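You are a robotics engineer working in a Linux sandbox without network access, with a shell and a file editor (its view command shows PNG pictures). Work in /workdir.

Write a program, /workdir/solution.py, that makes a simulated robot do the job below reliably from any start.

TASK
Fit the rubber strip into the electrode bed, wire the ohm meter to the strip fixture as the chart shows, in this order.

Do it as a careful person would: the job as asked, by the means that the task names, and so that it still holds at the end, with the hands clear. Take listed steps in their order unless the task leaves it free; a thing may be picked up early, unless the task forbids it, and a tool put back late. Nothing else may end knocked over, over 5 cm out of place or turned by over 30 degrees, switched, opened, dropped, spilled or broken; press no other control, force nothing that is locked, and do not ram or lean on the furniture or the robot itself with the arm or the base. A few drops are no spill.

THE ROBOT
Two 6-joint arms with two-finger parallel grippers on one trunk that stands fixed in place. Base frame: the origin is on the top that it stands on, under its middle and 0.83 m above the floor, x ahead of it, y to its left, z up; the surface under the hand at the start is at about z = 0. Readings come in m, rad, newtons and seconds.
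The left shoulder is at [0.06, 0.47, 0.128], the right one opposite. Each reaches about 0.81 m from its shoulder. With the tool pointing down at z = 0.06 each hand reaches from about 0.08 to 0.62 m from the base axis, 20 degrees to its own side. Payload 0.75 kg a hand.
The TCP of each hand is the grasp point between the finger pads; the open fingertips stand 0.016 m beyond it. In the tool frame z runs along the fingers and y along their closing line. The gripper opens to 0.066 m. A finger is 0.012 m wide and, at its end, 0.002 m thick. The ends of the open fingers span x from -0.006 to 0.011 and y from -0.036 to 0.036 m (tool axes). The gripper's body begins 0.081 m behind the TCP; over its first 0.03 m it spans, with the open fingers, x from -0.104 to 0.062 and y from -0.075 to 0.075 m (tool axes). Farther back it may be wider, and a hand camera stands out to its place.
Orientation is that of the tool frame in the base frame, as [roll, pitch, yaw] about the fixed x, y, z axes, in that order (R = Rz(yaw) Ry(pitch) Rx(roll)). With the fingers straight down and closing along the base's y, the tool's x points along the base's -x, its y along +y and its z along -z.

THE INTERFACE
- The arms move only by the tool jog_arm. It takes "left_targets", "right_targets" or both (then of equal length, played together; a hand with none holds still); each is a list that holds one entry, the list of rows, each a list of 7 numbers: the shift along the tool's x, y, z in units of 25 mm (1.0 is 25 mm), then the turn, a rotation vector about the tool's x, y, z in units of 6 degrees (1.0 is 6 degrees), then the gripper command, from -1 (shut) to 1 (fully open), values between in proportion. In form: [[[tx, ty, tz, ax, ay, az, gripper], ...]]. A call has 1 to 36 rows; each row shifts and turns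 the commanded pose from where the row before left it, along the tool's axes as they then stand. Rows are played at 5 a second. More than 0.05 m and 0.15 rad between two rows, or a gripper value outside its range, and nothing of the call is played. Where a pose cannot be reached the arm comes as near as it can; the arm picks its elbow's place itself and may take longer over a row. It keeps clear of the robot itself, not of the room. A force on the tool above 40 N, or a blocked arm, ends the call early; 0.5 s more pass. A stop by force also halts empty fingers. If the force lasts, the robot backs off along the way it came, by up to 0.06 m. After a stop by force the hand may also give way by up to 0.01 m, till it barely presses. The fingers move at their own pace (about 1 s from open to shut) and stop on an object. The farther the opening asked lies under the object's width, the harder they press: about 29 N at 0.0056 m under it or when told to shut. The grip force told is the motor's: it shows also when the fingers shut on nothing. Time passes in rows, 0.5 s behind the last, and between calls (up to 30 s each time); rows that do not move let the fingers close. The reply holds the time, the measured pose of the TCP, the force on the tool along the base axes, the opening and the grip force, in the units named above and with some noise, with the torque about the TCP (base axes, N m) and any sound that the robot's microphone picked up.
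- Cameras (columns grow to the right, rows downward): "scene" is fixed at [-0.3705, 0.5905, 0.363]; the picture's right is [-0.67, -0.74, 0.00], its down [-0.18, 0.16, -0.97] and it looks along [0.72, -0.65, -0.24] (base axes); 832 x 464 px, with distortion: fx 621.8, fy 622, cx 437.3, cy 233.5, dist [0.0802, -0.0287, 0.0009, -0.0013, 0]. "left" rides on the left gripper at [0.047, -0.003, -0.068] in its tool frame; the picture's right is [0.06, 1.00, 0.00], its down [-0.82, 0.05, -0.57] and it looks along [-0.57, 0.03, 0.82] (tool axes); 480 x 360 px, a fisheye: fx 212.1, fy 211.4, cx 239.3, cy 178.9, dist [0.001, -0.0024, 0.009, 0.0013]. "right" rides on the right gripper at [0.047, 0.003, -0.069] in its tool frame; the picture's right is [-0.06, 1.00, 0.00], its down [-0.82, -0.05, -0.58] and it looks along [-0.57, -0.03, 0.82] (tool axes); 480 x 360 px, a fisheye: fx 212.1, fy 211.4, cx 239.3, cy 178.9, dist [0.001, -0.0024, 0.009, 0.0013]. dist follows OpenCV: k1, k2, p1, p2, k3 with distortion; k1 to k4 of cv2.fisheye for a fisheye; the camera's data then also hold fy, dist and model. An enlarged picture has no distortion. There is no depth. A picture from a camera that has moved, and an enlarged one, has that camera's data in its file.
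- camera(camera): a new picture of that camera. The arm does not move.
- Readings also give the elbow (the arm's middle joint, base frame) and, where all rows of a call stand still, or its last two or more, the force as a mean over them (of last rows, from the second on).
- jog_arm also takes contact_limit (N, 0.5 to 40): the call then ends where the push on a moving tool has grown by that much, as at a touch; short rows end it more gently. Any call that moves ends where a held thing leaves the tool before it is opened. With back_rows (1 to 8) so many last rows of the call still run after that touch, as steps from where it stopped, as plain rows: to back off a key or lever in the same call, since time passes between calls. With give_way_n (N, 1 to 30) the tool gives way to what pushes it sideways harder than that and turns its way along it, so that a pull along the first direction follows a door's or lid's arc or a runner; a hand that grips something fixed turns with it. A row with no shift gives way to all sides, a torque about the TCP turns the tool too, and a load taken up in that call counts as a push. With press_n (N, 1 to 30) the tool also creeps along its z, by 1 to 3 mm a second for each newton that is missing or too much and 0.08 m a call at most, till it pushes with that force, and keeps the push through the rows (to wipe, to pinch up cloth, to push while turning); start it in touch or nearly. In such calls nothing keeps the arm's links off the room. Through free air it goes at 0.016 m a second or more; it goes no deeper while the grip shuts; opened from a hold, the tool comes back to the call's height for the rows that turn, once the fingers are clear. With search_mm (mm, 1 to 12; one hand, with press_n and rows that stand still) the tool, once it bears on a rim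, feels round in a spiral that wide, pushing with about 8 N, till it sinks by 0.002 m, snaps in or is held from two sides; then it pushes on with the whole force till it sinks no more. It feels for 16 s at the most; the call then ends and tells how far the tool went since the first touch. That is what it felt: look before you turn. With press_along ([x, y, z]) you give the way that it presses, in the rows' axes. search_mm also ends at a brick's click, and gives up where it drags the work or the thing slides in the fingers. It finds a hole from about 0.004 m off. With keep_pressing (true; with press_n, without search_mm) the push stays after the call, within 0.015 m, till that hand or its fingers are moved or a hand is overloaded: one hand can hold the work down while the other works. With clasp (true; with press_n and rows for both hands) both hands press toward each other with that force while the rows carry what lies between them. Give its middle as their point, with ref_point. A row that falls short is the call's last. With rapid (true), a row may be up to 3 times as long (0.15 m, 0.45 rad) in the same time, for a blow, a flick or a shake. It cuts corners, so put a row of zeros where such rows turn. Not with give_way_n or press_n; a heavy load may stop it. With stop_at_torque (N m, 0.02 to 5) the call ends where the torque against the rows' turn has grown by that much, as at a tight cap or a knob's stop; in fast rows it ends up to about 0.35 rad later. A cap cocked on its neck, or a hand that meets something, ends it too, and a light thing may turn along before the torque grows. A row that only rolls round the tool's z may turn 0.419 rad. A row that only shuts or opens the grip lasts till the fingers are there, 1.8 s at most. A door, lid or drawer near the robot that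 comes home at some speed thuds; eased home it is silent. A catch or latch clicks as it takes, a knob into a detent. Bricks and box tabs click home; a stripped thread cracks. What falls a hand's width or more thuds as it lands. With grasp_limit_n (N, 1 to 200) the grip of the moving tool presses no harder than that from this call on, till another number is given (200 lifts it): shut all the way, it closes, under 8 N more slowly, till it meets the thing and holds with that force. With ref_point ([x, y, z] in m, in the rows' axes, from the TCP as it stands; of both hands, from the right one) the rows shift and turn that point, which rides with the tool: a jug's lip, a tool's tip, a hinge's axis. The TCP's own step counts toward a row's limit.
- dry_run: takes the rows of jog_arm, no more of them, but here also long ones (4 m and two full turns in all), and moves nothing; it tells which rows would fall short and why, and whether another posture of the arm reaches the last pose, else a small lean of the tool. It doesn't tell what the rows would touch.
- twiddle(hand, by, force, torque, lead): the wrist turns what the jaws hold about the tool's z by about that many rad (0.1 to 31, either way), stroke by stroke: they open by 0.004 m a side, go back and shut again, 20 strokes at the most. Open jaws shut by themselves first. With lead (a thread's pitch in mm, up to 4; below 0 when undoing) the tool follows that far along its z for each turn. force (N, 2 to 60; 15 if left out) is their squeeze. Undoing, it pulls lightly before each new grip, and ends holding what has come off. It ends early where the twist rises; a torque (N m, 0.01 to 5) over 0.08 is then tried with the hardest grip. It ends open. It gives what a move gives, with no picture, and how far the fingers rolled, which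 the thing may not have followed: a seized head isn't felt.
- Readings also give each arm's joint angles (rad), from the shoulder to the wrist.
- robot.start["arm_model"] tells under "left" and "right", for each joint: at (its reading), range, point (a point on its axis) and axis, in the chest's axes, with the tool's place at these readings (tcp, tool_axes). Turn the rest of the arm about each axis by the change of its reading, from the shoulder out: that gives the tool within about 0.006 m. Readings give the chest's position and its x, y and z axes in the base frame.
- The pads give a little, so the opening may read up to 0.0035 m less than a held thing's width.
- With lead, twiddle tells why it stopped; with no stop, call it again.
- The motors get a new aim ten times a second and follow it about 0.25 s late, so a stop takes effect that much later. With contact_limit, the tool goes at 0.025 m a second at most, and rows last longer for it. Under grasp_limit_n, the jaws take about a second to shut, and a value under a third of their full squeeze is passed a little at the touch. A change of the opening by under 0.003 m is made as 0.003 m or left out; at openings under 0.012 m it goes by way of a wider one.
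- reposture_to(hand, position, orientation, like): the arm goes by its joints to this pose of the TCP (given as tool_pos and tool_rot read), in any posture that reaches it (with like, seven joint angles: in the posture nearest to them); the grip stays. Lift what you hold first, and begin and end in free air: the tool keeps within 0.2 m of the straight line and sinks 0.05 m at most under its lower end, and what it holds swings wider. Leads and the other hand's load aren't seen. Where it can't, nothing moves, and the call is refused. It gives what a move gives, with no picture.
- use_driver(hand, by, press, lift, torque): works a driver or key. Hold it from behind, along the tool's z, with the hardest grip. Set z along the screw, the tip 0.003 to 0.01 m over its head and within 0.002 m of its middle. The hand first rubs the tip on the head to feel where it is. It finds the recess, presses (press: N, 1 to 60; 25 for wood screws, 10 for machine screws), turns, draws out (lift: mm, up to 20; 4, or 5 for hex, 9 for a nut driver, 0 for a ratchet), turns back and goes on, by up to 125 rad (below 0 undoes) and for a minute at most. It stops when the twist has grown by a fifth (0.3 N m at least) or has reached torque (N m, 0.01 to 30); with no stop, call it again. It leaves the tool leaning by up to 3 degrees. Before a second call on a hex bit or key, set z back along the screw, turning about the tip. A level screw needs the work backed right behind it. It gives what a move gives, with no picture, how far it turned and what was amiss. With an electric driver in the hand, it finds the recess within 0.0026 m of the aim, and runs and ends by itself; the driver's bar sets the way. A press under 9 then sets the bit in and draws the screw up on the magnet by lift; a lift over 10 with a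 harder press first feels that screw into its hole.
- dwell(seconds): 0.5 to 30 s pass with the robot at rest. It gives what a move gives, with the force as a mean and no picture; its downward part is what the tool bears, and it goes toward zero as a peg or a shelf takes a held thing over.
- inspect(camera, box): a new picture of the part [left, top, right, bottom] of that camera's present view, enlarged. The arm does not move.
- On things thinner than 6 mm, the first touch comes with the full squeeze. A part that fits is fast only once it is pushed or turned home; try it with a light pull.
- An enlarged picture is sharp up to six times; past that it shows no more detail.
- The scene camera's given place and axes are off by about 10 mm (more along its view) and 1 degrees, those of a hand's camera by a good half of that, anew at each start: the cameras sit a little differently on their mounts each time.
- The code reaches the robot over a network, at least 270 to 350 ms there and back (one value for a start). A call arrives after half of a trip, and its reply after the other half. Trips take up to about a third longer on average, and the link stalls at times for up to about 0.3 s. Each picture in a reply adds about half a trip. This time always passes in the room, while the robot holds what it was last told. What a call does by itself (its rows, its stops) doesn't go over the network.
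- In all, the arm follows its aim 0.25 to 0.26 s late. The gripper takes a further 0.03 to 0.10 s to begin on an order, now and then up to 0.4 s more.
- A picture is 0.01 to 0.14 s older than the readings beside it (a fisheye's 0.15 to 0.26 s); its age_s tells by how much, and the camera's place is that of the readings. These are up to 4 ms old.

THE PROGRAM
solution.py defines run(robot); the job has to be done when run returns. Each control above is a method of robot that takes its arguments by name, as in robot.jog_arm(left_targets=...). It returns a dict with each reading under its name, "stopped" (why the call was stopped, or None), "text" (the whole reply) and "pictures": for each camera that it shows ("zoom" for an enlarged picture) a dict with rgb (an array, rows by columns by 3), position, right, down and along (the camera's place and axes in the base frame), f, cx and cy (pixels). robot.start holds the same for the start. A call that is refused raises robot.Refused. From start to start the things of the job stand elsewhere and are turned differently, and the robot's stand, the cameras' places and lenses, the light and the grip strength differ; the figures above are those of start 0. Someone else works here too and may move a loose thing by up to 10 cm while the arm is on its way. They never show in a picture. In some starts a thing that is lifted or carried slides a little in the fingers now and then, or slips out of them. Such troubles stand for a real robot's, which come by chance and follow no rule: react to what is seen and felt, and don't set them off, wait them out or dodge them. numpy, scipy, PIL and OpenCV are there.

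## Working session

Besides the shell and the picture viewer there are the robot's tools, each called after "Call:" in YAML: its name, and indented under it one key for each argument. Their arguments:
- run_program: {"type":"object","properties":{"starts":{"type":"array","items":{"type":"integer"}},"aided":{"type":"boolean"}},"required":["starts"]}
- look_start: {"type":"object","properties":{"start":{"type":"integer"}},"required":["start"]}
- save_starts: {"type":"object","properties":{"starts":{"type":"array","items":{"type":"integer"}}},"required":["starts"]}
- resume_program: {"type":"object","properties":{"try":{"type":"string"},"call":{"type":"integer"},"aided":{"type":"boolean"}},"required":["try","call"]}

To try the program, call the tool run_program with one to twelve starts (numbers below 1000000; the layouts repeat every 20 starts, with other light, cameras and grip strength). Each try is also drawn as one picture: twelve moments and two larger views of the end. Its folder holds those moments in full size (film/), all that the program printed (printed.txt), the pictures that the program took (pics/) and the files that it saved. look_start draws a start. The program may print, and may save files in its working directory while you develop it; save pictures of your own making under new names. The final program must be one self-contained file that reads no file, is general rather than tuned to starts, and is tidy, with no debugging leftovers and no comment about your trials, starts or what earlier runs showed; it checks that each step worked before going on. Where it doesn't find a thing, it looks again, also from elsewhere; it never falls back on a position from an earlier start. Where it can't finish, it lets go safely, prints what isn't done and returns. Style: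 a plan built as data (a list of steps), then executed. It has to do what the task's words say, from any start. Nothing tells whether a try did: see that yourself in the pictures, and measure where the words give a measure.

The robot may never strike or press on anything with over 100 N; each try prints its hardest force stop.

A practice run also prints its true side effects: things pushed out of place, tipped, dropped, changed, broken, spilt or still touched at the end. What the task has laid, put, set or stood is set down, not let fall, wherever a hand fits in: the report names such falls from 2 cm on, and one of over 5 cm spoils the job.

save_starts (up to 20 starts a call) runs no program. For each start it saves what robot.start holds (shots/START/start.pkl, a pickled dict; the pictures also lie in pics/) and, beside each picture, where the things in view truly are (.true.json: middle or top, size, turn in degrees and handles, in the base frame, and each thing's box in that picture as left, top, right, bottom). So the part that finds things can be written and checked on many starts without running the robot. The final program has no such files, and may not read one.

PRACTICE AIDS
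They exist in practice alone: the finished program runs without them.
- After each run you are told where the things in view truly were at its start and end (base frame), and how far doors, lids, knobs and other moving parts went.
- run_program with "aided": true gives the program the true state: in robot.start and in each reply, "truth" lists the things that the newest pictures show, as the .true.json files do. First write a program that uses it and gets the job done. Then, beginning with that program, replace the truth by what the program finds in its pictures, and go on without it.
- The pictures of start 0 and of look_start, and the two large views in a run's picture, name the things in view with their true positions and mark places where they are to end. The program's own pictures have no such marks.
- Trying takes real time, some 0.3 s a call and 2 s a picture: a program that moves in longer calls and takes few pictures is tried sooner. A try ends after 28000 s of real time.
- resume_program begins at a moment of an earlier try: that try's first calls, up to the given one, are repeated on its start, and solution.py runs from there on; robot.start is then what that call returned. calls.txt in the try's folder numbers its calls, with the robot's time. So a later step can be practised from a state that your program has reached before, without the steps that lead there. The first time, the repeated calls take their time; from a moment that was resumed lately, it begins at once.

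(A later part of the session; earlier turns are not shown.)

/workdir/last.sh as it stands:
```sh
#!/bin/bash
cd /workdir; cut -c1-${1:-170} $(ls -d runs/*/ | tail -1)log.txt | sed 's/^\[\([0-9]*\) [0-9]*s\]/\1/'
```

Call:
resume_program:
  try: "018_start14"
  call: 63
  aided: true

```text
start 14: the program ran to its end; ended at 161 s after 30 calls; force stops 0; side effects: fw red lead a is still touched; fw red lead b is still touched; picture: runs/022_start14/film.png
truly, at the start (base frame, m): rubber strip middle [0.359, -0.191, 0.019], turned -98.0 degrees; electrode bed top [0.337, -0.01, 0.067], turned -90.0 degrees; blue lead middle [0.116, -0.005, 0.011]; blue plug middle [0.109, 0.234, 0.014], turned 2.0 degrees; blue plug middle [0.123, -0.244, 0.014], turned 2.0 degrees; red lead middle [0.148, -0.004, 0.011]; red plug middle [0.141, 0.235, 0.014], turned 2.0 degrees; red plug middle [0.155, -0.243, 0.014], turned 2.0 degrees; green lead middle [0.18, -0.003, 0.011]; green plug middle [0.173, 0.236, 0.014], turned 2.0 degrees; green plug middle [0.187, -0.242, 0.014], turned 2.0 degrees; black lead middle [0.212, -0.002, 0.011]; black plug middle [0.205, 0.237, 0.014], turned 2.0 degrees; black plug middle [0.219, -0.241, 0.014], turned 2.0 degrees; yellow lead middle [0.244, -0.001, 0.011]; yellow plug middle [0.237, 0.238, 0.014], turned 2.0 degrees
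truly, at the end (base frame, m): rubber strip middle [0.336, -0.009, 0.07], turned -90.0 degrees; electrode bed top [0.337, -0.01, 0.067], turned -90.0 degrees; blue lead middle [0.114, -0.005, 0.011]; blue plug middle [0.11, 0.234, 0.014], turned 2.0 degrees; blue plug middle [0.123, -0.244, 0.014], turned 1.0 degrees; red lead middle [0.173, 0.161, 0.019]; red plug middle [0.291, 0.274, 0.032], turned -90.0 degrees; red plug middle [0.291, 0.054, 0.032], turned 91.0 degrees; green lead middle [0.18, -0.003, 0.011]; green plug middle [0.173, 0.236, 0.014], turned 2.0 degrees; green plug middle [0.187, -0.242, 0.014], turned 1.0 degrees; black lead middle [0.212, -0.002, 0.011]; black plug middle [0.205, 0.237, 0.014], turned 2.0 degrees; yellow lead middle [0.244, -0.001, 0.011]; yellow plug middle [0.237, 0.238, 0.014], turned 2.0 degrees; yellow plug middle [0.251, -0.24, 0.014], turned 1.0 degrees
```

```bash
cd /workdir && ./last.sh
```

```text
66 line left  -2.2  -1.4  -1.1   0.2   0.1  -0.3 [-2.3  3.3  0.5]
66 line right  -2.8  -0.0  -2.5  -0.2  -0.0   0.0 [-2.1 -8.2 -1.3]
67 line left  -3.5   0.8  -0.3   0.0  -0.0  -0.0 [-2.8  2.8  0.7]
67 line right  -4.1  -0.1  -0.2  -0.0   0.0  -0.0 [-2.2 -8.  -1.2]
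68 line left  -2.0   0.3  -0.8  -0.0  -0.2   0.1 [-2.7  3.4  0. ]
69 line left  -2.7  -1.8   0.7  -0.2   0.1   0.1 [-1.5  2.3 -0.7]
70 line left  -3.1   0.6  -1.4   0.2   0.2  -0.1 [-3.   3.9 -0.4]
70 drive red plug for FORCE + k 2.8 [-3.2   1.85 -2.05  0.6  -0.76 -3.56]
71   F  0.0 goal  3.0   1.1   0.1  -0.6  -0.1   0.4   0.2 [-7.2  5.8  3.8]  
72   F  3.0 goal  3.9   1.3  -0.1  -0.4  -0.1   0.3   0.3 [-13.3   6.    4.8]  
73   F  6.0 goal  4.2   4.9   0.4   0.2   0.3  -0.2  -0.2 [-6.9  1.8 -2.5]  
74   F  6.0 goal  7.7   9.3   0.0   0.4  -0.2  -0.4  -0.1 [-6.8  2.5 -2.7]  
75   F  6.0 goal 12.1  12.2  -0.1   0.1   0.1  -0.0   0.2 [-10.8   4.3   0.9]  
76   F  9.0 goal 13.0  12.9   0.1   0.3   0.2   0.0  -0.1 [-13.2   3.6   0.1]  
77   F 12.0 goal 13.2  13.6   0.1   0.3   0.0  -0.0   0.0 [-15.8   2.9  -0.3]  
78   F 13.5 goal 13.9  13.8   0.0   0.3   0.0   0.0  -0.0 [-16.8   4.1   0.1]  
79   F 15.0 goal 14.1  17.9   0.1   0.3  -0.4  -0.2   0.3 [-13.6   2.8  -3.4] snap 
80 drive red plug for A k 1.5 [-1.8   1.05 -1.95  0.25  0.23 -2.07]
81   F  0.0 goal  3.0   0.8   0.7   2.1   0.0   0.1   0.1 [ -3.2 -10.3  -1.7]  
82   F  3.0 goal  5.8   1.9   1.0   1.2   0.4   0.3  -0.1 [-4.8 -1.3 -0.1]  
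83   F  6.0 goal  6.9   6.5   0.3   0.2   0.1   0.1   0.4 [-5.5 -3.6 -1.4]  
84   F  6.0 goal 11.5  11.8   0.4   0.2   0.1  -0.2   0.4 [-5.9 -3.3 -2.2]  
85   F  6.0 goal 13.0  12.0   0.4   0.1   0.1  -0.2   0.3 [-8.  -6.3 -0.9]  
86   F  9.0 goal 13.0  13.0   0.4  -0.1  -0.3  -0.1  -0.1 [-9.3 -0.4  0.2]  
87   F 12.0 goal 13.3  14.3   0.6   0.1   0.1  -0.1  -0.5 [-11.5   4.7   4.1]  
88   F 13.5 goal 14.6  14.7   0.7   0.1  -0.1  -0.1  -0.1 [-13.7   2.6   1.6]  
89   F 15.0 goal 15.0  14.8   0.8  -0.1  -0.0  -0.1   0.0 [-13.2   8.7   3. ]  
90   F 16.5 goal 15.1  14.7   0.3  -0.1   0.3  -0.1   0.1 [-1.2 -6.1 -1.4]  B
91   F 18.0 goal 15.0  14.7   0.2  -0.0   0.1   0.3   0.5 [-1.3 -5.7 -2.8]  B
92   F 19.5 goal 15.0  19.0  -0.2   0.3   0.3   0.2   0.4 [ 1.  -1.9 -2.5] snap B
```

```bash
cd /workdir && ls && wc -l p*.py main.py exp.py dbg.py && cat build.sh
```

```text
__pycache__
ba0.py
bak
build.sh
cal.py
cal2.py
cal3.py
ck
dbg.py
dev.py
ed.py
edge.py
exp.py
exp_stroke.py
fing.py
kin.py
last.sh
main.py
mont.py
p1_geom.py
p2_vision.py
p3_shapes.py
p4_things.py
p5_arm.py
p6_job.py
pics
plot.py
quiet
replay.py
runs
shots
solution.py
start0
t_bias.py
t_bias0.py
t_bias2.py
t_find.py
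t_front.py
t_hand.py
t_k.py
t_k2.py
t_k3.py
t_k4.py
t_k5.py
t_plug.py
t_push.py
t_reach.py
t_reach2.py
t_reach3.py
t_rev.py
t_rev2.py
t_rev3.py
t_stiff.py
t_strip.py
t_strip2.py
v
which.txt
    94 p1_geom.py
   166 p2_vision.py
   108 p3_shapes.py
   106 p4_things.py
   325 p5_arm.py
   611 p6_job.py
     9 plot.py
  1410 main.py
    59 exp.py
    85 dbg.py
  2973 total
#!/bin/bash
cd /workdir; cat p[0-9]_*.py > main.py
```

```bash
cd /workdir && cat p1_geom.py p2_*.py
```

```text
"""Fit the rubber strip into the electrode bed, then wire the ohm meter to the fixture.

The arms' readings are several degrees off, so each arm first calibrates itself on the two boxes. From
then on every thing is placed by fitting its edges to pictures of the hand cameras.
"""
from copy import copy
from itertools import product

import cv2
import numpy as np
from scipy.spatial.transform import Rotation

MM = 0.001
DEG = np.pi / 180
X, Y, Z = np.eye(3)


class Trouble(Exception):
    """A step did not work out."""


# ---------------------------------------------------------------- poses (4 x 4)

def turn(vector):
    return cv2.Rodrigues(np.asarray(vector, float))[0]


def turn_vector(matrix):
    return Rotation.from_matrix(matrix).as_rotvec()


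def pose(place=(0, 0, 0), axes=np.eye(3)):
    T = np.eye(4)
    T[:3, :3], T[:3, 3] = axes, place
    return T


def squared(axes):
    u, _, v = np.linalg.svd(axes)
    return u @ v


def inv(T):
    return pose(-T[:3, :3].T @ T[:3, 3], T[:3, :3].T)


def apply(T, points):
    return np.asarray(points, float) @ T[:3, :3].T + T[:3, 3]


def step_pose(v):
    """The pose of a small step [shift, turn]."""
    return pose(v[:3], turn(v[3:]))


def step_between(A, B):
    D = inv(A) @ B
    return np.r_[D[:3, 3], turn_vector(D[:3, :3])]


def level(place, yaw=0.0):
    return pose(place, turn(Z * yaw))


def yaw_of(T):
    return np.arctan2(T[1, 0], T[0, 0])


def wrap(angle):
    return (angle + np.pi) % (2 * np.pi) - np.pi


def shifted(T, by):
    return pose(T[:3, 3] + by, T[:3, :3])


def raised(T, height):
    return shifted(T, Z * max(0.0, height - T[2, 3]))


def hand_pose(place, yaw=0.0, tilt=0.0, roll=0.0):
    """Fingers down and camera looking along yaw; tilt swings the fingers forward."""
    return pose(place, turn(Z * yaw) @ turn(X * roll) @ turn(-Y * tilt) @ np.diag([-1.0, 1.0, -1.0]))


def unit(v):
    return v / np.maximum(np.linalg.norm(v, axis=-1, keepdims=True), 1e-12)


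def spread(shift_mm, turn_deg):
    """Covariance of a pose from its standard deviations."""
    return np.diag(np.r_[np.ones(3) * shift_mm * MM, np.ones(3) * turn_deg * DEG] ** 2)


# ---------------------------------------------------------------- pictures and edge fitting

class Picture:
    """A hand camera's picture; `eye` is the camera's calibrated pose, `veil` hides the fingers."""

    def __init__(self, data):
        self.data = data
        self.rgb = data["rgb"].astype(np.float32)
        self.height, self.width = self.rgb.shape[:2]
        axes = np.array([data["right"], data["down"], data["along"]]).T
        self.read_eye = pose(data["position"], squared(axes))
        self.eye = self.read_eye
        self.joints = None
        self.veil = []

    def project(self, points):
        """Pixels of points given in the camera's frame."""
        d = self.data
        x, y, z = points[..., 0], points[..., 1], points[..., 2]
        if d.get("model") == "fisheye":
            r = np.hypot(x, y) + 1e-12
            t = np.arctan2(r, z)
            scale = t * np.polyval(np.r_[d["dist"][::-1], 1], t * t) / r
        else:
            scale = 1 / np.maximum(z, 1e-4)
        return np.stack([d["cx"] + d["f"] * x * scale, d["cy"] + d.get("fy", d["f"]) * y * scale], -1)

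    def shows(self, points, margin=0.01):
        """Which points (camera frame) lie in the picture and clear of the fingers."""
        uv, rays = self.project(points), unit(points)
        inside = (uv > 2).all(-1) & (uv < [self.width - 3, self.height - 3]).all(-1) & (rays[..., 2] > 0.45)
        for planes in self.veil:
            inside &= (rays @ planes.T).max(-1) > margin
        return inside

    def hiding(self, bodies):
        """The picture less what lies behind some convex bodies, each given by its corners."""
        rest = copy(self)
        for body in bodies:
            points = apply(inv(self.eye), body)
            hull = points[cv2.convexHull(np.float32(points[:, :2] / points[:, 2:]), returnPoints=False)[:, 0]]
            normals = unit(np.cross(hull, np.roll(hull, 1, 0)))
            rest.veil = [*rest.veil, -normals * np.sign(normals @ hull.mean(0))[:, None]]
        return rest

    def flatten(self, plane, size, grain):
        """The picture laid onto the xy plane of a pose, centred on it, and where that is in view."""
        u, v = np.meshgrid(*[(np.arange(int(s / grain)) - int(s / grain) // 2) * grain for s in size])
        points = apply(inv(self.eye) @ plane, np.dstack([u, v, 0 * u]))
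        return sample(self.rgb, self.project(points)), self.shows(points)


def sample(image, uv):
    uv = np.asarray(uv, np.float32)
    return cv2.remap(image, uv[..., 0], uv[..., 1], cv2.INTER_LINEAR, borderMode=cv2.BORDER_REPLICATE)


def blur(image, sigma):
    return cv2.GaussianBlur(image, (0, 0), sigma)


# An edge sample is a row [point, tangent, side, sign]: with sign 1 the picture's tone rises toward
# side, with -1 it falls, with 0 it may do either.

def line(a, b, side, sign, count, trim=0.1):
    a, b = np.asarray(a, float), np.asarray(b, float)
    points = a + np.linspace(trim, 1 - trim, count)[:, None] * (b - a)
    return np.c_[points, np.tile(np.r_[unit(b - a), side, sign], (count, 1))]


def ring(centre, radius, sign, count):
    """A circle round the x axis."""
    a = np.arange(count) * 2 * np.pi / count
    out = np.c_[0 * a, np.cos(a), np.sin(a)]
    return np.c_[centre + radius * out, np.cross(X, out), out, np.full(count, sign)]


def edge_pixels(picture, T, edges):
    """Where the samples fall in the picture, and their normals there."""
    points = apply(T, edges[:, :3])
    uv = picture.project(points)
    along = unit(picture.project(points + 1e-4 * edges[:, 3:6] @ T[:3, :3].T) - uv)
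    side = picture.project(points + 1e-4 * edges[:, 6:9] @ T[:3, :3].T) - uv
    normal = along[:, ::-1] * [-1, 1]
    return uv, normal * np.sign((normal * side).sum(1))[:, None]


def edges_in_view(picture, shape, T):
    edges = shape(inv(T)[:3, 3])
    return edges[picture.shows(apply(T, edges[:, :3]))]


def seek_edges(tone, uv, normal, sign, reach, least):
    """For each sample, the strongest step of tone along its normal: its offset, and whether there is one."""
    offsets = np.arange(-reach - 1.5, reach + 1.51, 0.5)
    across = uv[:, None] + normal[:, None] * offsets[:, None]
    along = (normal[:, ::-1] * [-1, 1])[:, None]
    profile = np.mean([sample(tone, across + k * along) for k in (-2, -1, 0, 1, 2)], 0)
    slope = profile[:, 2:] - profile[:, :-2]
    slope = np.where(sign[:, None] == 0, np.abs(slope), slope * sign[:, None])
    k = slope[:, 1:-1].argmax(1) + 1
    before, peak, after = (slope[np.arange(len(k)), k + j] for j in (-1, 0, 1))
    found = (peak > least) & (peak >= before) & (peak >= after)
    fine = 0.25 * (before - after) / np.minimum(before - 2 * peak + after, -1e-6)
    return offsets[k + 1] + np.clip(fine, -0.5, 0.5), found


def search_pose(picture, tone, shape, T, cov, cap=6.0):
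    """The pose near T at which the shape's edges lie best on the picture's, from coarse to fine."""
    edges = edges_in_view(picture, shape, T)
    if len(edges) < 8:
        return T
    edges = edges[::1 + len(edges) // 200]
    uv, normal = edge_pixels(picture, T, edges)
    random = np.random.default_rng(0)
    root = np.linalg.cholesky(cov)
    seeds, width = np.zeros((1, 6)), None
    for count, scale in ((5000, 1.0), (2500, 0.3), (1200, 0.1)):
        draws = seeds[random.integers(len(seeds), size=count)] + scale * random.normal(size=(count, 6))
        draws[:len(seeds)] = seeds
        steps = draws @ root.T
        points = edges[:, :3] @ Rotation.from_rotvec(steps[:, 3:]).as_matrix().transpose(0, 2, 1)
        moved = picture.project(apply(T, points + steps[:, None, :3]))
        width = width or np.median(np.abs(((moved - uv) * normal).sum(-1)))
        sigma = np.clip(0.3 * width * scale, 1.0, 8.0)
        soft = blur(tone, sigma)
        slope = (sample(soft, moved + normal * sigma / 2) - sample(soft, moved - normal * sigma / 2))
        slope = np.where(edges[:, 9] == 0, np.abs(slope), slope * edges[:, 9])
        score = np.tanh(slope / cap).mean(1) - 0.004 * (draws ** 2).sum(1)
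        seeds = draws[np.argsort(-score)[:12]]
    return T @ step_pose(root @ seeds[0])


class Fit:
    """A shape's pose in the camera's frame, its covariance, and the share of its edges that were met."""

    def __init__(self, T, cov, share, count):
        self.T, self.cov, self.share, self.count = T, cov, share, count


def fit_shape(picture, tone, shape, expected, cov, start=None, least=2.0, reaches=(6, 4, 3, 2, 2)):
    """Fit a shape, expected at a pose with that covariance, to the steps of tone in a picture."""
    T = search_pose(picture, tone, shape, expected if start is None else start, cov)
    tone, prior = blur(tone, 0.8), np.linalg.inv(cov)
    for reach in reaches:
        edges = edges_in_view(picture, shape, T)
        if len(edges) < 8:
            return Fit(T, cov, 0.0, 0)
        uv, normal = edge_pixels(picture, T, edges)
        offset, found = seek_edges(tone, uv, normal, edges[:, 9], reach, least)
        target = uv + normal * offset[:, None]
        for _ in range(4):
            points = apply(T, edges[:, :3])
            uv = picture.project(points)
            miss = ((uv - target) * normal).sum(1)
            pull = np.stack([((picture.project(points + 1e-6 * a) - uv) * normal).sum(1) / 1e-6
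                             for a in T[:3, :3].T], 1)
            rows = np.c_[pull, np.cross(edges[:, :3], pull)]
            weight = found / (1 + (miss / (0.35 * reach)) ** 2) / 1.2 ** 2
            information = rows.T @ (rows * weight[:, None]) + prior
            gradient = rows.T @ (weight * miss) + prior @ step_between(expected, T)
            T = T @ step_pose(-np.linalg.solve(information, gradient))
    met = found & (np.abs(miss) < 1.3)
    return Fit(T, np.linalg.inv(information), met.mean(), int(met.sum()))
```

```bash
cd /workdir && cat p3_*.py p4_*.py
```

```text
# ---------------------------------------------------------------- shapes
# A shape is a function from the camera's place, in the thing's frame, to the edge samples seen from there.

# A finger's outline for shut jaws (tool frame): far flank, far and near corner of its end, near flank.
FINGER = np.array([[-9.2, 2.0, -4.9], [-1.7, -0.1, 15.3], [8.5, 0.0, 15.5], [10.7, 8.6, 1.3]]) * MM

# A box's frame lies on the table under the middle of its front; x points into it.
BOX_SIZE = {"fixture": np.array([119.2, 93.9, 56.1]) * MM, "meter": np.array([119.0, 93.9, 92.5]) * MM}
SOCKETS = {"fixture": ["A", "B", "C", "D", "E"],
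           "meter": ["FORCE +", "SENSE +", "GUARD", "SENSE -", "FORCE -"]}
SOCKET_PLACES = np.array([[0, 64 - 32 * k, 30] for k in range(5)]) * MM
SOCKET_RINGS = ((8.5 * MM, 1, 24), (4.25 * MM, -1, 12), (2.4 * MM, 1, 8))
BED = np.array([35.7, 0, 71.4]) * MM  # the middle of the bed, level with the top of its brackets


def finger_outline(opening, side):
    return (FINGER + Y * opening / 2) * [1, side, 1]


def fingers_shape(opening):
    parts = []
    for side in (1, -1):
        flank, far, near, back = finger_outline(opening, side)
        parts += [line(far, flank, -side * Y, 1, 16), line(far, near, -side * Y, 1, 10, 0.15),
                  line(near, back, Z + side * Y / 2, 1, 16)]
    return lambda eye: np.vstack(parts)


def bracket_edges():
    parts = []
    for end in (1, -1):
        def at(x, y):
            return BED + np.array([x, end * y, 0]) * MM
        parts += [line(at(-15, 55), at(15, 55), Y, 0, 12), line(at(-11, 51), at(11, 51), -end * Y, -1, 8)]
        for f in (1, -1):
            parts += [line(at(15 * f, 30), at(15 * f, 55), X, 0, 10),
                      line(at(11 * f, 30), at(11 * f, 51), -f * X, -1, 8),
                      line(at(11 * f, 30), at(15 * f, 30), Y, 0, 3, 0.3)]
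    return np.vstack(parts)


def box_shape(name, density=1):
    depth, half, height = BOX_SIZE[name]
    front = [ring(place, radius, sign, count * density)
             for place in SOCKET_PLACES for radius, sign, count in SOCKET_RINGS]
    front += [line([0, -half, 0], [0, half, 0], Z, 1, 24 * density)]
    top = [line([0, -half, height], [0, half, height], Z, 0, 16 * density)]
    for s in (1, -1):
        front += [line([0, s * half, 0], [0, s * half, height], -s * Y, 1, 10)]
        top += [line([0, s * half, height], [depth, s * half, height], Y, 0, 12)]
    if name == "fixture":
        top += [bracket_edges()]

    def shape(eye):
        return np.vstack(top + front if unit(eye - SOCKET_PLACES[2])[0] < -0.25 else top)
    return shape


def socket_shape(place):
    edges = np.vstack([ring(place, radius, sign, 2 * count) for radius, sign, count in SOCKET_RINGS])
    return lambda eye: edges


def whiteness(rgb):
    return rgb.min(-1)


def sockets_template(grain):
    """The row of sockets of either box, as its whiteness looks from straight ahead."""
    y, z = np.meshgrid(np.arange(-54, 55) * grain, np.arange(-9, 10) * grain)
    radius = np.min([np.hypot(y - place[1], z) for place in SOCKET_PLACES], 0)
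    dark = (radius < 8.5 * MM) & ((radius > 4.25 * MM) | (radius < 2.4 * MM))
    return blur(1 - dark.astype(np.float32), 1.0)


def find_box(picture, name):
    """Search a whole picture for a box by its row of sockets; gives its pose in the camera's frame, or None."""
    grain = 1.5 * MM
    template = sockets_template(grain)
    origin = picture.eye[:3, 3]
    sight = np.array([0.2, 0, SOCKET_PLACES[2, 2] - origin[2]])
    guesses = []
    for scale in 1.05 ** np.arange(-9, 8):
        for roll in np.arange(-9, 10, 3) * DEG:
            plane = pose(origin + scale * sight, turn(X * roll) @ np.array([-Y, -Z, X]).T)
            flat, seen = picture.flatten(plane, (0.6, 0.24), grain)
            match = cv2.matchTemplate(blur(whiteness(flat), 0.8) * seen, template, cv2.TM_CCOEFF_NORMED)
            for _ in range(2):
                _, score, _, corner = cv2.minMaxLoc(match)
                match[:, max(0, corner[0] - 90):corner[0] + 90] = 0
                pixel = np.add(corner, np.array(template.shape[::-1]) // 2) - np.array(seen.shape[::-1]) // 2
                T = plane @ pose(np.r_[pixel * grain, 0], np.array([Z, -X, -Y]).T) @ pose(-SOCKET_PLACES[2])
                if score > 0.45 and box_kind(picture, T) == name:
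                    guesses.append((score, inv(picture.eye) @ T))
    fits = [fit_shape(picture, whiteness(picture.rgb), box_shape(name), T, spread(6, 4))
            for _, T in sorted(guesses, key=lambda guess: -guess[0])[:4]]
    best = max(fits, key=lambda fit: fit.count, default=None)
    return best.T if best and best.share > 0.6 and best.count > 150 else None


def box_kind(picture, T):
    """The meter's sockets are coloured, the fixture's are grey."""
    rims = np.array([ring(place, 6.4 * MM, 0, 12)[:, :3] for place in SOCKET_PLACES[:4]])
    colours = sample(picture.rgb, picture.project(apply(inv(picture.eye) @ T, rims))).mean(1)
    shares = colours / (colours.sum(1, keepdims=True) + 1)
    return "meter" if shares.std(0).max() > 0.035 else "fixture"


# ---------------------------------------------------------------- loose things

def solid_outline(parts, eye, spacing, hiders=()):
    """Edge samples round convex parts, each a cloud of corners, as seen from eye; the tone falls outward."""
    ahead = unit(parts[0].mean(0) - eye)
    across = unit(np.cross(ahead, Y if abs(ahead[1]) < 0.7 else X))
    axes = np.array([across, np.cross(ahead, across), ahead])

    def flat(points):
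        seen = (points - eye) @ axes.T
        return (1000 * seen[:, :2] / seen[:, 2:]).astype(np.float32)

    hulls = [part[cv2.convexHull(flat(part), returnPoints=False)[:, 0]] for part in [*parts, *hiders]]
    rows = []
    for hull in hulls[:len(parts)]:
        loop = np.vstack([hull, hull[:1]])
        way = np.r_[0, np.cumsum(np.linalg.norm(np.diff(flat(loop), axis=0), axis=1))]
        at = np.arange(0, way[-1], 1000 * spacing / np.linalg.norm(hull.mean(0) - eye))
        k = np.searchsorted(way, at, side="right") - 1
        points = loop[k] + ((at - way[k]) / (way[k + 1] - way[k]))[:, None] * (loop[k + 1] - loop[k])
        tangent = unit(loop[k + 1] - loop[k])
        out = unit(np.cross(tangent, points - eye))
        out *= np.sign((out * (points - hull.mean(0))).sum(1))[:, None]
        others = [flat(other) for other in hulls if other is not hull]
        free = [all(cv2.pointPolygonTest(other, (float(u), float(v)), True) < -3 for other in others)
                for u, v in flat(points)]
        rows.append(np.c_[points, tangent, out, -np.ones(len(k))][free])
    return np.vstack(rows)


def corners(low, high, rounding=0.0):
    signs = np.array(list(product((-1, 1), repeat=3)))
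    ball = unit(np.array([v for v in product(range(3), repeat=3) if max(v) == 2], float))
    middle, half = np.add(low, high) / 2, np.subtract(high, low) / 2
    return np.unique((middle + signs[:, None] * (half - rounding + rounding * ball)).reshape(-1, 3), axis=0)


def cone(*ends):
    return np.vstack([ring(X * x, radius, 0, 24)[:, :3] for x, radius in ends])


# A plug's frame lies at the root of its pin; x points along the pin.
PIN = 18 * MM
PLUG_BODY = corners([-30, -6, -6], [0, 6, 6], 2) * MM
PLUG_RELIEF = cone((-30, 4.5), (-40, 3)) * MM
PLUG_CORD = cone((-40, 2.5), (-60, 3.5)) * MM
PLUG_PIN = cone((0, 2.5), (18, 2.5)) * MM

# For each colour of lead: its hue in degrees, and the mix of red, green and blue that sets it off from grey.
COLOURS = {"red": (0, [1, -0.5, -0.5]), "yellow": (47, [0.5, 0.5, -1]), "green": (135, [-0.5, 1, -0.5]),
           "blue": (220, [-0.5, -0.5, 1]), "black": (None, [-0.5, -0.5, -0.5])}

# A template is a list of (x from, x to, |y| from, |y| to, weight), in mm: the weighted means that make its score.
PLUG_TEMPLATE = [(-27, -3, 3, 5.5, 0.8), (-48, -30, 0, 2, 0.2), (-30, 0, 11, 15, -0.5), (6, 16, 0, 8, -0.6),
                 (-52, -43, 5, 11, -0.4)]
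STRIP_TEMPLATE = [(-47, 47, 0, 8, 1.0), (-50, 50, 15, 21, -0.7), (-63, -55, 0, 10, -0.3), (55, 63, 0, 10, -0.3)]

# The strip's frame lies in its middle; x runs along it.
STRIP = corners([-50, -10, -3], [50, 10, 3]) * MM
BRACKETS = [BED + corners([-15, 30, -15], [15, 55, 2]) * [MM, end * MM, MM] for end in (1, -1)]


def strip_shape(eye, width):
    return solid_outline([STRIP * [1, width / np.ptp(STRIP[:, 1]), 1]], eye, 1.5 * MM)


def plug_shape(eye, swell):
    return solid_outline([PLUG_BODY * [1, swell, swell], PLUG_RELIEF], eye, 0.7 * MM, [PLUG_CORD])


def tone_of(picture, colour):
    return picture.rgb @ np.float32(COLOURS[colour][1])


def likeness(rgb, colour, grain):
    """How much each pixel of a flattened picture looks like this colour, from 0 to 1."""
    hue, saturation, value = cv2.split(cv2.cvtColor(rgb, cv2.COLOR_RGB2HSV))
    if colour == "black":
        around = cv2.medianBlur(value.astype(np.uint8), 2 * int(0.03 / grain) + 1) + 1.0
        return np.clip((1 - value / around) / 0.4, 0, 1) * np.clip((0.5 - saturation) / 0.15, 0, 1)
    off = np.abs((hue - COLOURS[colour][0] + 180) % 360 - 180)
    return np.clip((24 - off) / 8, 0, 1) * np.clip((saturation - 0.3) / 0.2, 0, 1) * (value > 30)


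def find_flat(picture, colour, template, middle, size, least, grain=1.5 * MM):
    """Things of this colour and outline that lie level round a place: (score, pose), the best first."""
    flat, seen = picture.flatten(pose(middle), size, grain)
    like = np.where(seen, likeness(flat, colour, grain), 0.25).astype(np.float32)
    half = int(np.abs(np.array(template)[:, :4]).max() * MM / grain) + 3
    u, v = np.meshgrid(*[np.arange(-half, half + 1) * grain / MM] * 2)
    yaws, scores = np.arange(0, 360, 6) * DEG, []
    for yaw in yaws:
        x, y = u * np.cos(yaw) + v * np.sin(yaw), np.abs(v * np.cos(yaw) - u * np.sin(yaw))
        zones = [np.clip(np.min([x - x0, x1 - x, y - y0 if y0 else y1 - y, y1 - y], 0) + 0.5, 0, 1)
                 for x0, x1, y0, y1, _ in template]
        kernel = sum(zone * row[4] / zone.sum() for zone, row in zip(zones, template))
        scores.append(cv2.filter2D(like, -1, kernel.astype(np.float32), borderType=cv2.BORDER_CONSTANT))
    best, which, found = np.max(scores, 0), np.argmax(scores, 0), []
    while best.max() > least and len(found) < 4:
        _, score, _, peak = cv2.minMaxLoc(best)
        place = np.r_[(peak - np.array(best.shape[::-1]) // 2) * grain, 0] + middle
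        found.append((score, level(place, yaws[which[peak[::-1]]])))
        cv2.circle(best, peak, int(0.02 / grain), 0, -1)
    return found
```

```bash
cd /workdir && cat p5_*.py
```

```text
# ---------------------------------------------------------------- arms

JOINTS = [0, 1, 3, 4, 5, 6]  # the readings' third joint is fixed
FULL_OPENING = 0.066


class Chain:
    """An arm's kinematics as its motors know it."""

    def __init__(self, start, side):
        model, chest = start["arm_model"][side], np.array(start["chest position"])
        self.zero = np.array(model["at"])[JOINTS]
        self.low, self.high = np.array(model["range"])[JOINTS].T
        self.points = np.array(model["point"])[JOINTS] + chest
        self.axes = unit(np.array(model["axis"])[JOINTS])
        self.tool = pose(model["tcp"] + chest, squared(np.array(model["tool_axes"]).T))

    def forward(self, joints):
        """The tool's pose, and its Jacobian in the base's axes."""
        T, points, axes = np.eye(4), [], []
        for point, axis, angle in zip(self.points, self.axes, joints - self.zero):
            points.append(apply(T, point))
            axes.append(T[:3, :3] @ axis)
            R = turn(axis * angle)
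            T = T @ pose(point - R @ point, R)
        T = T @ self.tool
        return T, np.c_[np.cross(axes, T[:3, 3] - points), axes].T

    def solve(self, goal, joints):
        for _ in range(60):
            T, jacobian = self.forward(joints)
            miss = np.r_[goal[:3, 3] - T[:3, 3], turn_vector(goal[:3, :3] @ T[:3, :3].T)]
            if np.abs(miss).max() < 1e-5:
                return joints
            step = np.linalg.solve(jacobian.T @ jacobian + 1e-6 * np.eye(6), jacobian.T @ miss)
            joints = joints + step * min(1.0, 0.3 / np.abs(step).max())
        raise Trouble("a pose is out of reach")


def read_pose(reply, side):
    return pose(reply[side + "_tool_pos"], Rotation.from_euler("xyz", reply[side + "_tool_rot"]).as_matrix())


class Arm:
    """One arm. Its poses are true ones: `errors` holds what its readings are off by."""

    # joint offsets, shift of the arm's foot, shift and turn of the camera on its mount
    ERRORS = np.r_[np.array([1, 0.6, 1, 4, 4, 5]) * DEG, [5 * MM] * 3, [2 * MM] * 3, [0.5 * DEG] * 3]
    LAG = np.array([2.0, 12.0, 5.5, 5.0, 4.0, 2.0]) * 1e-3  # friction holds each joint this far behind its aim
    STIFFNESS = np.array([67.0, 230.0, 270.0, 75.0, 190.0, 7.5])  # N m per rad

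    def __init__(self, start, side):
        self.side, self.sign = side, 1 if side == "left" else -1
        self.chain = Chain(start, side)
        self.lens = Picture(start["pictures"][side])
        self.read_mount = inv(read_pose(start, side)) @ self.lens.read_eye
        self.mount = self.read_mount
        self.errors = np.zeros(len(self.ERRORS))
        self.note(start)
        self.home, self.aim, self.grip = self.joints, read_pose(start, side), 1.0
        self.slack = np.zeros(6)  # the aim that would leave each joint just where it is, less its reading

    def note(self, reply):
        joints = np.array(reply[self.side + "_joint angles"])[JOINTS]
        T, jacobian = self.chain.forward(joints)
        self.joints = joints + np.linalg.pinv(jacobian[:3]) @ (reply[self.side + "_tool_pos"] - T[:3, 3])
        self.opening = reply[self.side + "_opening"]
        self.force = np.array(reply[self.side + "_contact_force"])

    def eye_at(self, joints, errors):
        flange = shifted(self.chain.forward(joints + errors[:6])[0], errors[6:9])
        return flange @ self.mount @ step_pose(errors[9:])

    def tool_at(self, joints):
        return self.eye_at(joints, self.errors) @ inv(self.mount)

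    @property
    def tool(self):
        return self.tool_at(self.joints)

    def joints_for(self, tool, seed):
        flange = tool @ self.mount @ inv(step_pose(self.errors[9:])) @ inv(self.mount)
        return self.chain.solve(shifted(flange, -self.errors[6:9]), seed + self.errors[:6]) - self.errors[:6]

    def set_opening(self, opening):
        self.grip = float(np.clip(2 * opening / FULL_OPENING - 1, -1, 1))

    def posture(self, tool):
        """The joints for a pose, with the wrist's roll within half a turn."""
        joints = self.joints_for(tool, self.home)
        return np.r_[joints[:5], wrap(joints[5])]

    def reaches(self, tool):
        """Whether the arm gets to this pose, and somewhat above and beyond it."""
        beyond = shifted(tool, 0.025 * unit((tool[:3, 3] - self.chain.points[0]) * [1, 1, 0]) + 0.04 * Z)
        try:
            joints, _ = self.posture(tool), self.posture(beyond)
        except Trouble:
            return False
        return min((joints - self.chain.low).min(), (self.chain.high - joints).min()) > 2 * DEG

    def rows_for(self, start, goal, pace):
        swing = np.linalg.norm(step_between(start, goal)[3:])
        if swing > 1.0:
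            swing = max(swing, np.abs(self.posture(goal) - self.posture(start)).max())
        return int(max(np.linalg.norm(goal[:3, 3] - start[:3, 3]) / pace, swing / min(0.11, 6 * pace))) + 1

    def route(self, goals, counts):
        """The joints, row by row, along straight lines through these poses. Wide turns go the wrist's way round."""
        path, T = [self.joints], self.tool
        for goal, count in zip(goals, counts):
            swing, first = turn_vector(T[:3, :3].T @ goal[:3, :3]), path[-1]
            wide = np.linalg.norm(swing) > 2.0
            last = self.posture(goal) if wide else None
            for share in np.arange(1, count + 1) / count:
                axes = self.tool_at(first + share * (last - first))[:3, :3] if wide else T[:3, :3] @ turn(share * swing)
                path.append(self.joints_for(pose(T[:3, 3] + share * (goal - T)[:3, 3], axes), path[-1]))
            T = goal

    def aims_for(self, path):
        """What to ask of the motors so that, in spite of friction, the joints follow a path."""
        aims, lead = [], np.zeros(6)
        for before, joints in zip(path, path[1:]):
            moving = np.abs(joints - before) > 4e-4
            lead = np.where(moving, np.sign(joints - before), lead)
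            aims.append(joints + self.slack + lead * self.LAG)
        return aims

    def run_up(self, start, near, end):
        """Aims that draw back to one pose and pass through the next two with every joint sliding one way.

        Friction then errs in the same way each time. Also gives the joints that are meant at the end.
        """
        start, near, end = (self.joints_for(T, self.joints) for T in (start, near, end))
        way = np.sign(end - start)
        start = near - way * np.maximum(np.abs(near - start), 0.004)
        lead = self.slack + way * self.LAG
        back = self.slack - way * self.LAG
        forth = [*np.linspace(start, near, 4), *np.linspace(near, end, 3)[1:], end]
        return [start + back] * 2 + [joints + lead for joints in forth], end

    def strain(self, point, force):
        """How far each joint's aim has to lead for the hand to press with this force at that point."""
        T, jacobian = self.chain.forward(self.joints + self.errors[:6])
        return jacobian.T @ np.r_[force, np.cross(point - self.tool[:3, 3], force)] / self.STIFFNESS

    def rows_to(self, aims, rapid=False):
        rows = []
        for joints in aims:
            step = step_between(self.aim, self.chain.forward(joints)[0])
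            length = max(np.linalg.norm(step[:3]) / 0.048, np.linalg.norm(step[3:]) / 0.145)
            count = int(length / (3 if rapid else 1)) + 1
            start = self.aim
            for k in range(1, count + 1):
                part = step_between(self.aim, start @ step_pose(step * k / count))
                rows.append([*map(float, part[:3] / 0.025), *map(float, part[3:] / (6 * DEG)), self.grip])
                self.aim = self.aim @ step_pose(part)
        return rows

    def still_rows(self, count):
        return [[0.0] * 6 + [self.grip]] * count

    def learn_slack(self, path):
        """Update the slack from where a free move along this path came to rest."""
        behind = self.chain.solve(self.aim, self.joints) - self.joints
        moved, last = self.joints - path[0], path[-1] - path[max(0, len(path) - 3)]
        sliding = (np.abs(moved) > 1.5e-3) & (np.abs(last) > 4e-4)
        gain = np.clip(0.4 + np.abs(path[-1] - path[0]).max() * 3, 0.4, 1.0)
        self.slack = np.where(sliding, self.slack + gain * (behind - np.sign(last) * self.LAG - self.slack),
                              self.slack + 0.7 * (np.clip(self.slack, behind - self.LAG, behind + self.LAG) - self.slack))

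    def veil(self):
        """For each finger, three planes through the camera that bound its outline."""
        planes = []
        for side in (1, -1):
            outline = apply(inv(self.mount), finger_outline(self.opening, side))
            normals = unit(np.cross(outline[:-1], outline[1:]))
            within = outline[[0, 3]].mean(0)
            planes.append(-normals * np.sign(normals @ within)[:, None])
        return planes


class Rig:
    """Both arms, their cameras, and what is known of the arms' errors and of the boxes' places."""

    VIEW_NOISE = spread(0.7, 0.25)  # what the error model leaves unexplained in a camera's pose

    def __init__(self, robot):
        self.robot = robot
        self.left, self.right = self.arms = [Arm(robot.start, side) for side in ("left", "right")]
        self.boxes = {"fixture": np.zeros(4), "meter": np.zeros(4)}  # x, y, z, yaw
        box_spread = [0, 0, 0.3 * MM, 0]
        self.cov = np.diag(np.r_[Arm.ERRORS, Arm.ERRORS, box_spread, box_spread] ** 2)

    # ---- moving

    def note(self, reply):
        for arm in self.arms:
            arm.note(reply)
        return reply

    def play(self, rows, may_stop=False, **options):
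        """Play rows, given per arm, in as few calls as they fit in."""
        length = max(map(len, rows.values()))
        rows = {arm: own + arm.still_rows(length - len(own)) for arm, own in rows.items()}
        for first in range(0, length, 36):
            targets = {arm.side + "_targets": [own[first:first + 36]] for arm, own in rows.items()}
            reply = self.note(self.robot.jog_arm(**targets, **options))
            if reply["stopped"]:
                for arm in self.arms:
                    arm.aim = read_pose(reply, arm.side)
                if may_stop:
                    break
                raise Trouble(reply["stopped"])
        return reply

    def move(self, goals, pace=0.03, rest=2):
        """Move arms in step, each through as many poses; pace is the longest way in a row."""
        counts = np.max([[arm.rows_for(*leg, pace) for leg in zip([arm.tool, *poses], poses)]
                         for arm, poses in goals.items()], 0)
        paths = {arm: arm.route(poses, counts) for arm, poses in goals.items()}
        self.play({arm: arm.rows_to(arm.aims_for(path)) + arm.still_rows(rest) for arm, path in paths.items()})
        for arm, path in paths.items():
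            arm.learn_slack(path)

    def run_up(self, goals, learn=0.0):
        """Each arm runs up through its three poses; learn is the share of the miss that goes into its slack."""
        plans = {arm: arm.run_up(*poses) for arm, poses in goals.items()}
        self.play({arm: arm.rows_to(aims) for arm, (aims, _) in plans.items()})
        for arm, (_, end) in plans.items():
            arm.slack = arm.slack + learn * (end - arm.joints)

    def ease(self, arms):
        """Let these arms stop pushing."""
        self.play({arm: arm.rows_to([arm.joints + arm.slack]) + arm.still_rows(1) for arm in arms})

    def set_jaws(self, openings):
        for arm, opening in openings.items():
            arm.set_opening(opening)
        self.play({arm: arm.still_rows(4) for arm in openings})

    # ---- looking

    def look(self, arm, points=None, margin=8):
        """A picture from this hand; enlarged on these points if any are given."""
        if points is None:
            data = self.robot.camera(camera=arm.side)["pictures"][arm.side]
        else:
            uv = arm.lens.project(apply(inv(arm.tool @ arm.mount), points))
            size = np.array([arm.lens.width, arm.lens.height])
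            half = np.clip(np.ptp(uv, axis=0).max() / 2 + margin, 40, 150)
            middle = np.clip((uv.min(0) + uv.max(0)) / 2, half, size - half)
            box = [int(v) for v in np.r_[middle - half, middle + half]]
            data = self.robot.inspect(camera=arm.side, box=box)["pictures"]["zoom"]
        picture = Picture(data)
        picture.joints = arm.chain.solve(picture.read_eye @ inv(arm.read_mount), arm.joints)
        picture.eye = arm.eye_at(picture.joints, arm.errors)
        picture.veil = arm.veil()
        return picture

    def box(self, name):
        return level(self.boxes[name][:3], self.boxes[name][3])

    def expect_box(self, arm, picture, name):
        """Where a box should lie in the camera's frame, and how that depends on all that is estimated."""
        def seen(errors, box):
            return inv(arm.eye_at(picture.joints, errors)) @ level(box[:3], box[3])
        count, box = len(Arm.ERRORS), self.boxes[name]
        T, jacobian = seen(arm.errors, box), np.zeros((6, len(self.cov)))
        for k, nudge in enumerate(1e-5 * np.eye(count)):
            jacobian[:, self.arms.index(arm) * count + k] = step_between(T, seen(arm.errors + nudge, box)) / 1e-5
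        for k, nudge in enumerate(1e-5 * np.eye(4)):
            column = 2 * count + 4 * list(self.boxes).index(name) + k
            jacobian[:, column] = step_between(T, seen(arm.errors, box + nudge)) / 1e-5
        return T, jacobian, jacobian @ self.cov @ jacobian.T + self.VIEW_NOISE

    def correct(self, picture, arm, step, jacobian, cov, remaining):
        """A Kalman update from a fit that moved an expected pose by step and left that covariance."""
        gain = self.cov @ jacobian.T @ np.linalg.inv(cov)
        change = gain @ step
        self.cov = self.cov - gain @ (cov - remaining) @ gain.T
        count = len(Arm.ERRORS)
        for k, each in enumerate(self.arms):
            each.errors = each.errors + change[k * count:(k + 1) * count]
        for k, name in enumerate(self.boxes):
            self.boxes[name] = self.boxes[name] + change[2 * count + 4 * k:][:4]
        picture.eye = arm.eye_at(picture.joints, arm.errors)

    def doubt(self, name, shift_mm, turn_deg):
        """Allow for a box having moved."""
        first = 2 * len(Arm.ERRORS) + 4 * list(self.boxes).index(name)
        self.cov[first:first + 4, first:first + 4] += np.diag([shift_mm * MM, shift_mm * MM, 0, turn_deg * DEG]) ** 2

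    def first_sight(self, arm, picture, name, T):
        """Take in a box that was found, at T in the camera's frame, with nothing to go by."""
        found = picture.eye @ T
        self.boxes[name] = np.r_[found[:2, 3], 0, yaw_of(found)]
        self.doubt(name, 100, 20)
        expected, jacobian, cov = self.expect_box(arm, picture, name)
        remaining = np.linalg.inv(np.linalg.inv(cov) + np.linalg.inv(spread(2, 1)))
        step = remaining @ np.linalg.solve(spread(2, 1), step_between(expected, T))
        self.correct(picture, arm, step, jacobian, cov, remaining)

    def sight(self, arm, picture, name, shape=None):
        """Fit a known box in a picture and learn from it; gives its pose as this picture shows it, or None."""
        expected, jacobian, cov = self.expect_box(arm, picture, name)
        fit = fit_shape(picture, whiteness(picture.rgb), shape or box_shape(name), expected, cov)
        if fit.share < 0.5 or fit.count < 25:
            return None
        self.correct(picture, arm, step_between(expected, fit.T), jacobian, cov, fit.cov)
        return picture.eye @ fit.T

    def find_fingers(self, arm):
        """Measure where the camera sits relative to the fingers."""
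        outline = np.vstack([finger_outline(arm.opening, side) for side in (1, -1)])
        picture = self.look(arm, apply(arm.tool, outline), margin=22)
        picture.veil = []
        fit = fit_shape(picture, picture.rgb.mean(-1), fingers_shape(arm.opening), inv(arm.read_mount),
                        spread(5, 0.6))
        if fit.share > 0.75:
            arm.mount = inv(fit.T)
        return fit.share > 0.75
```

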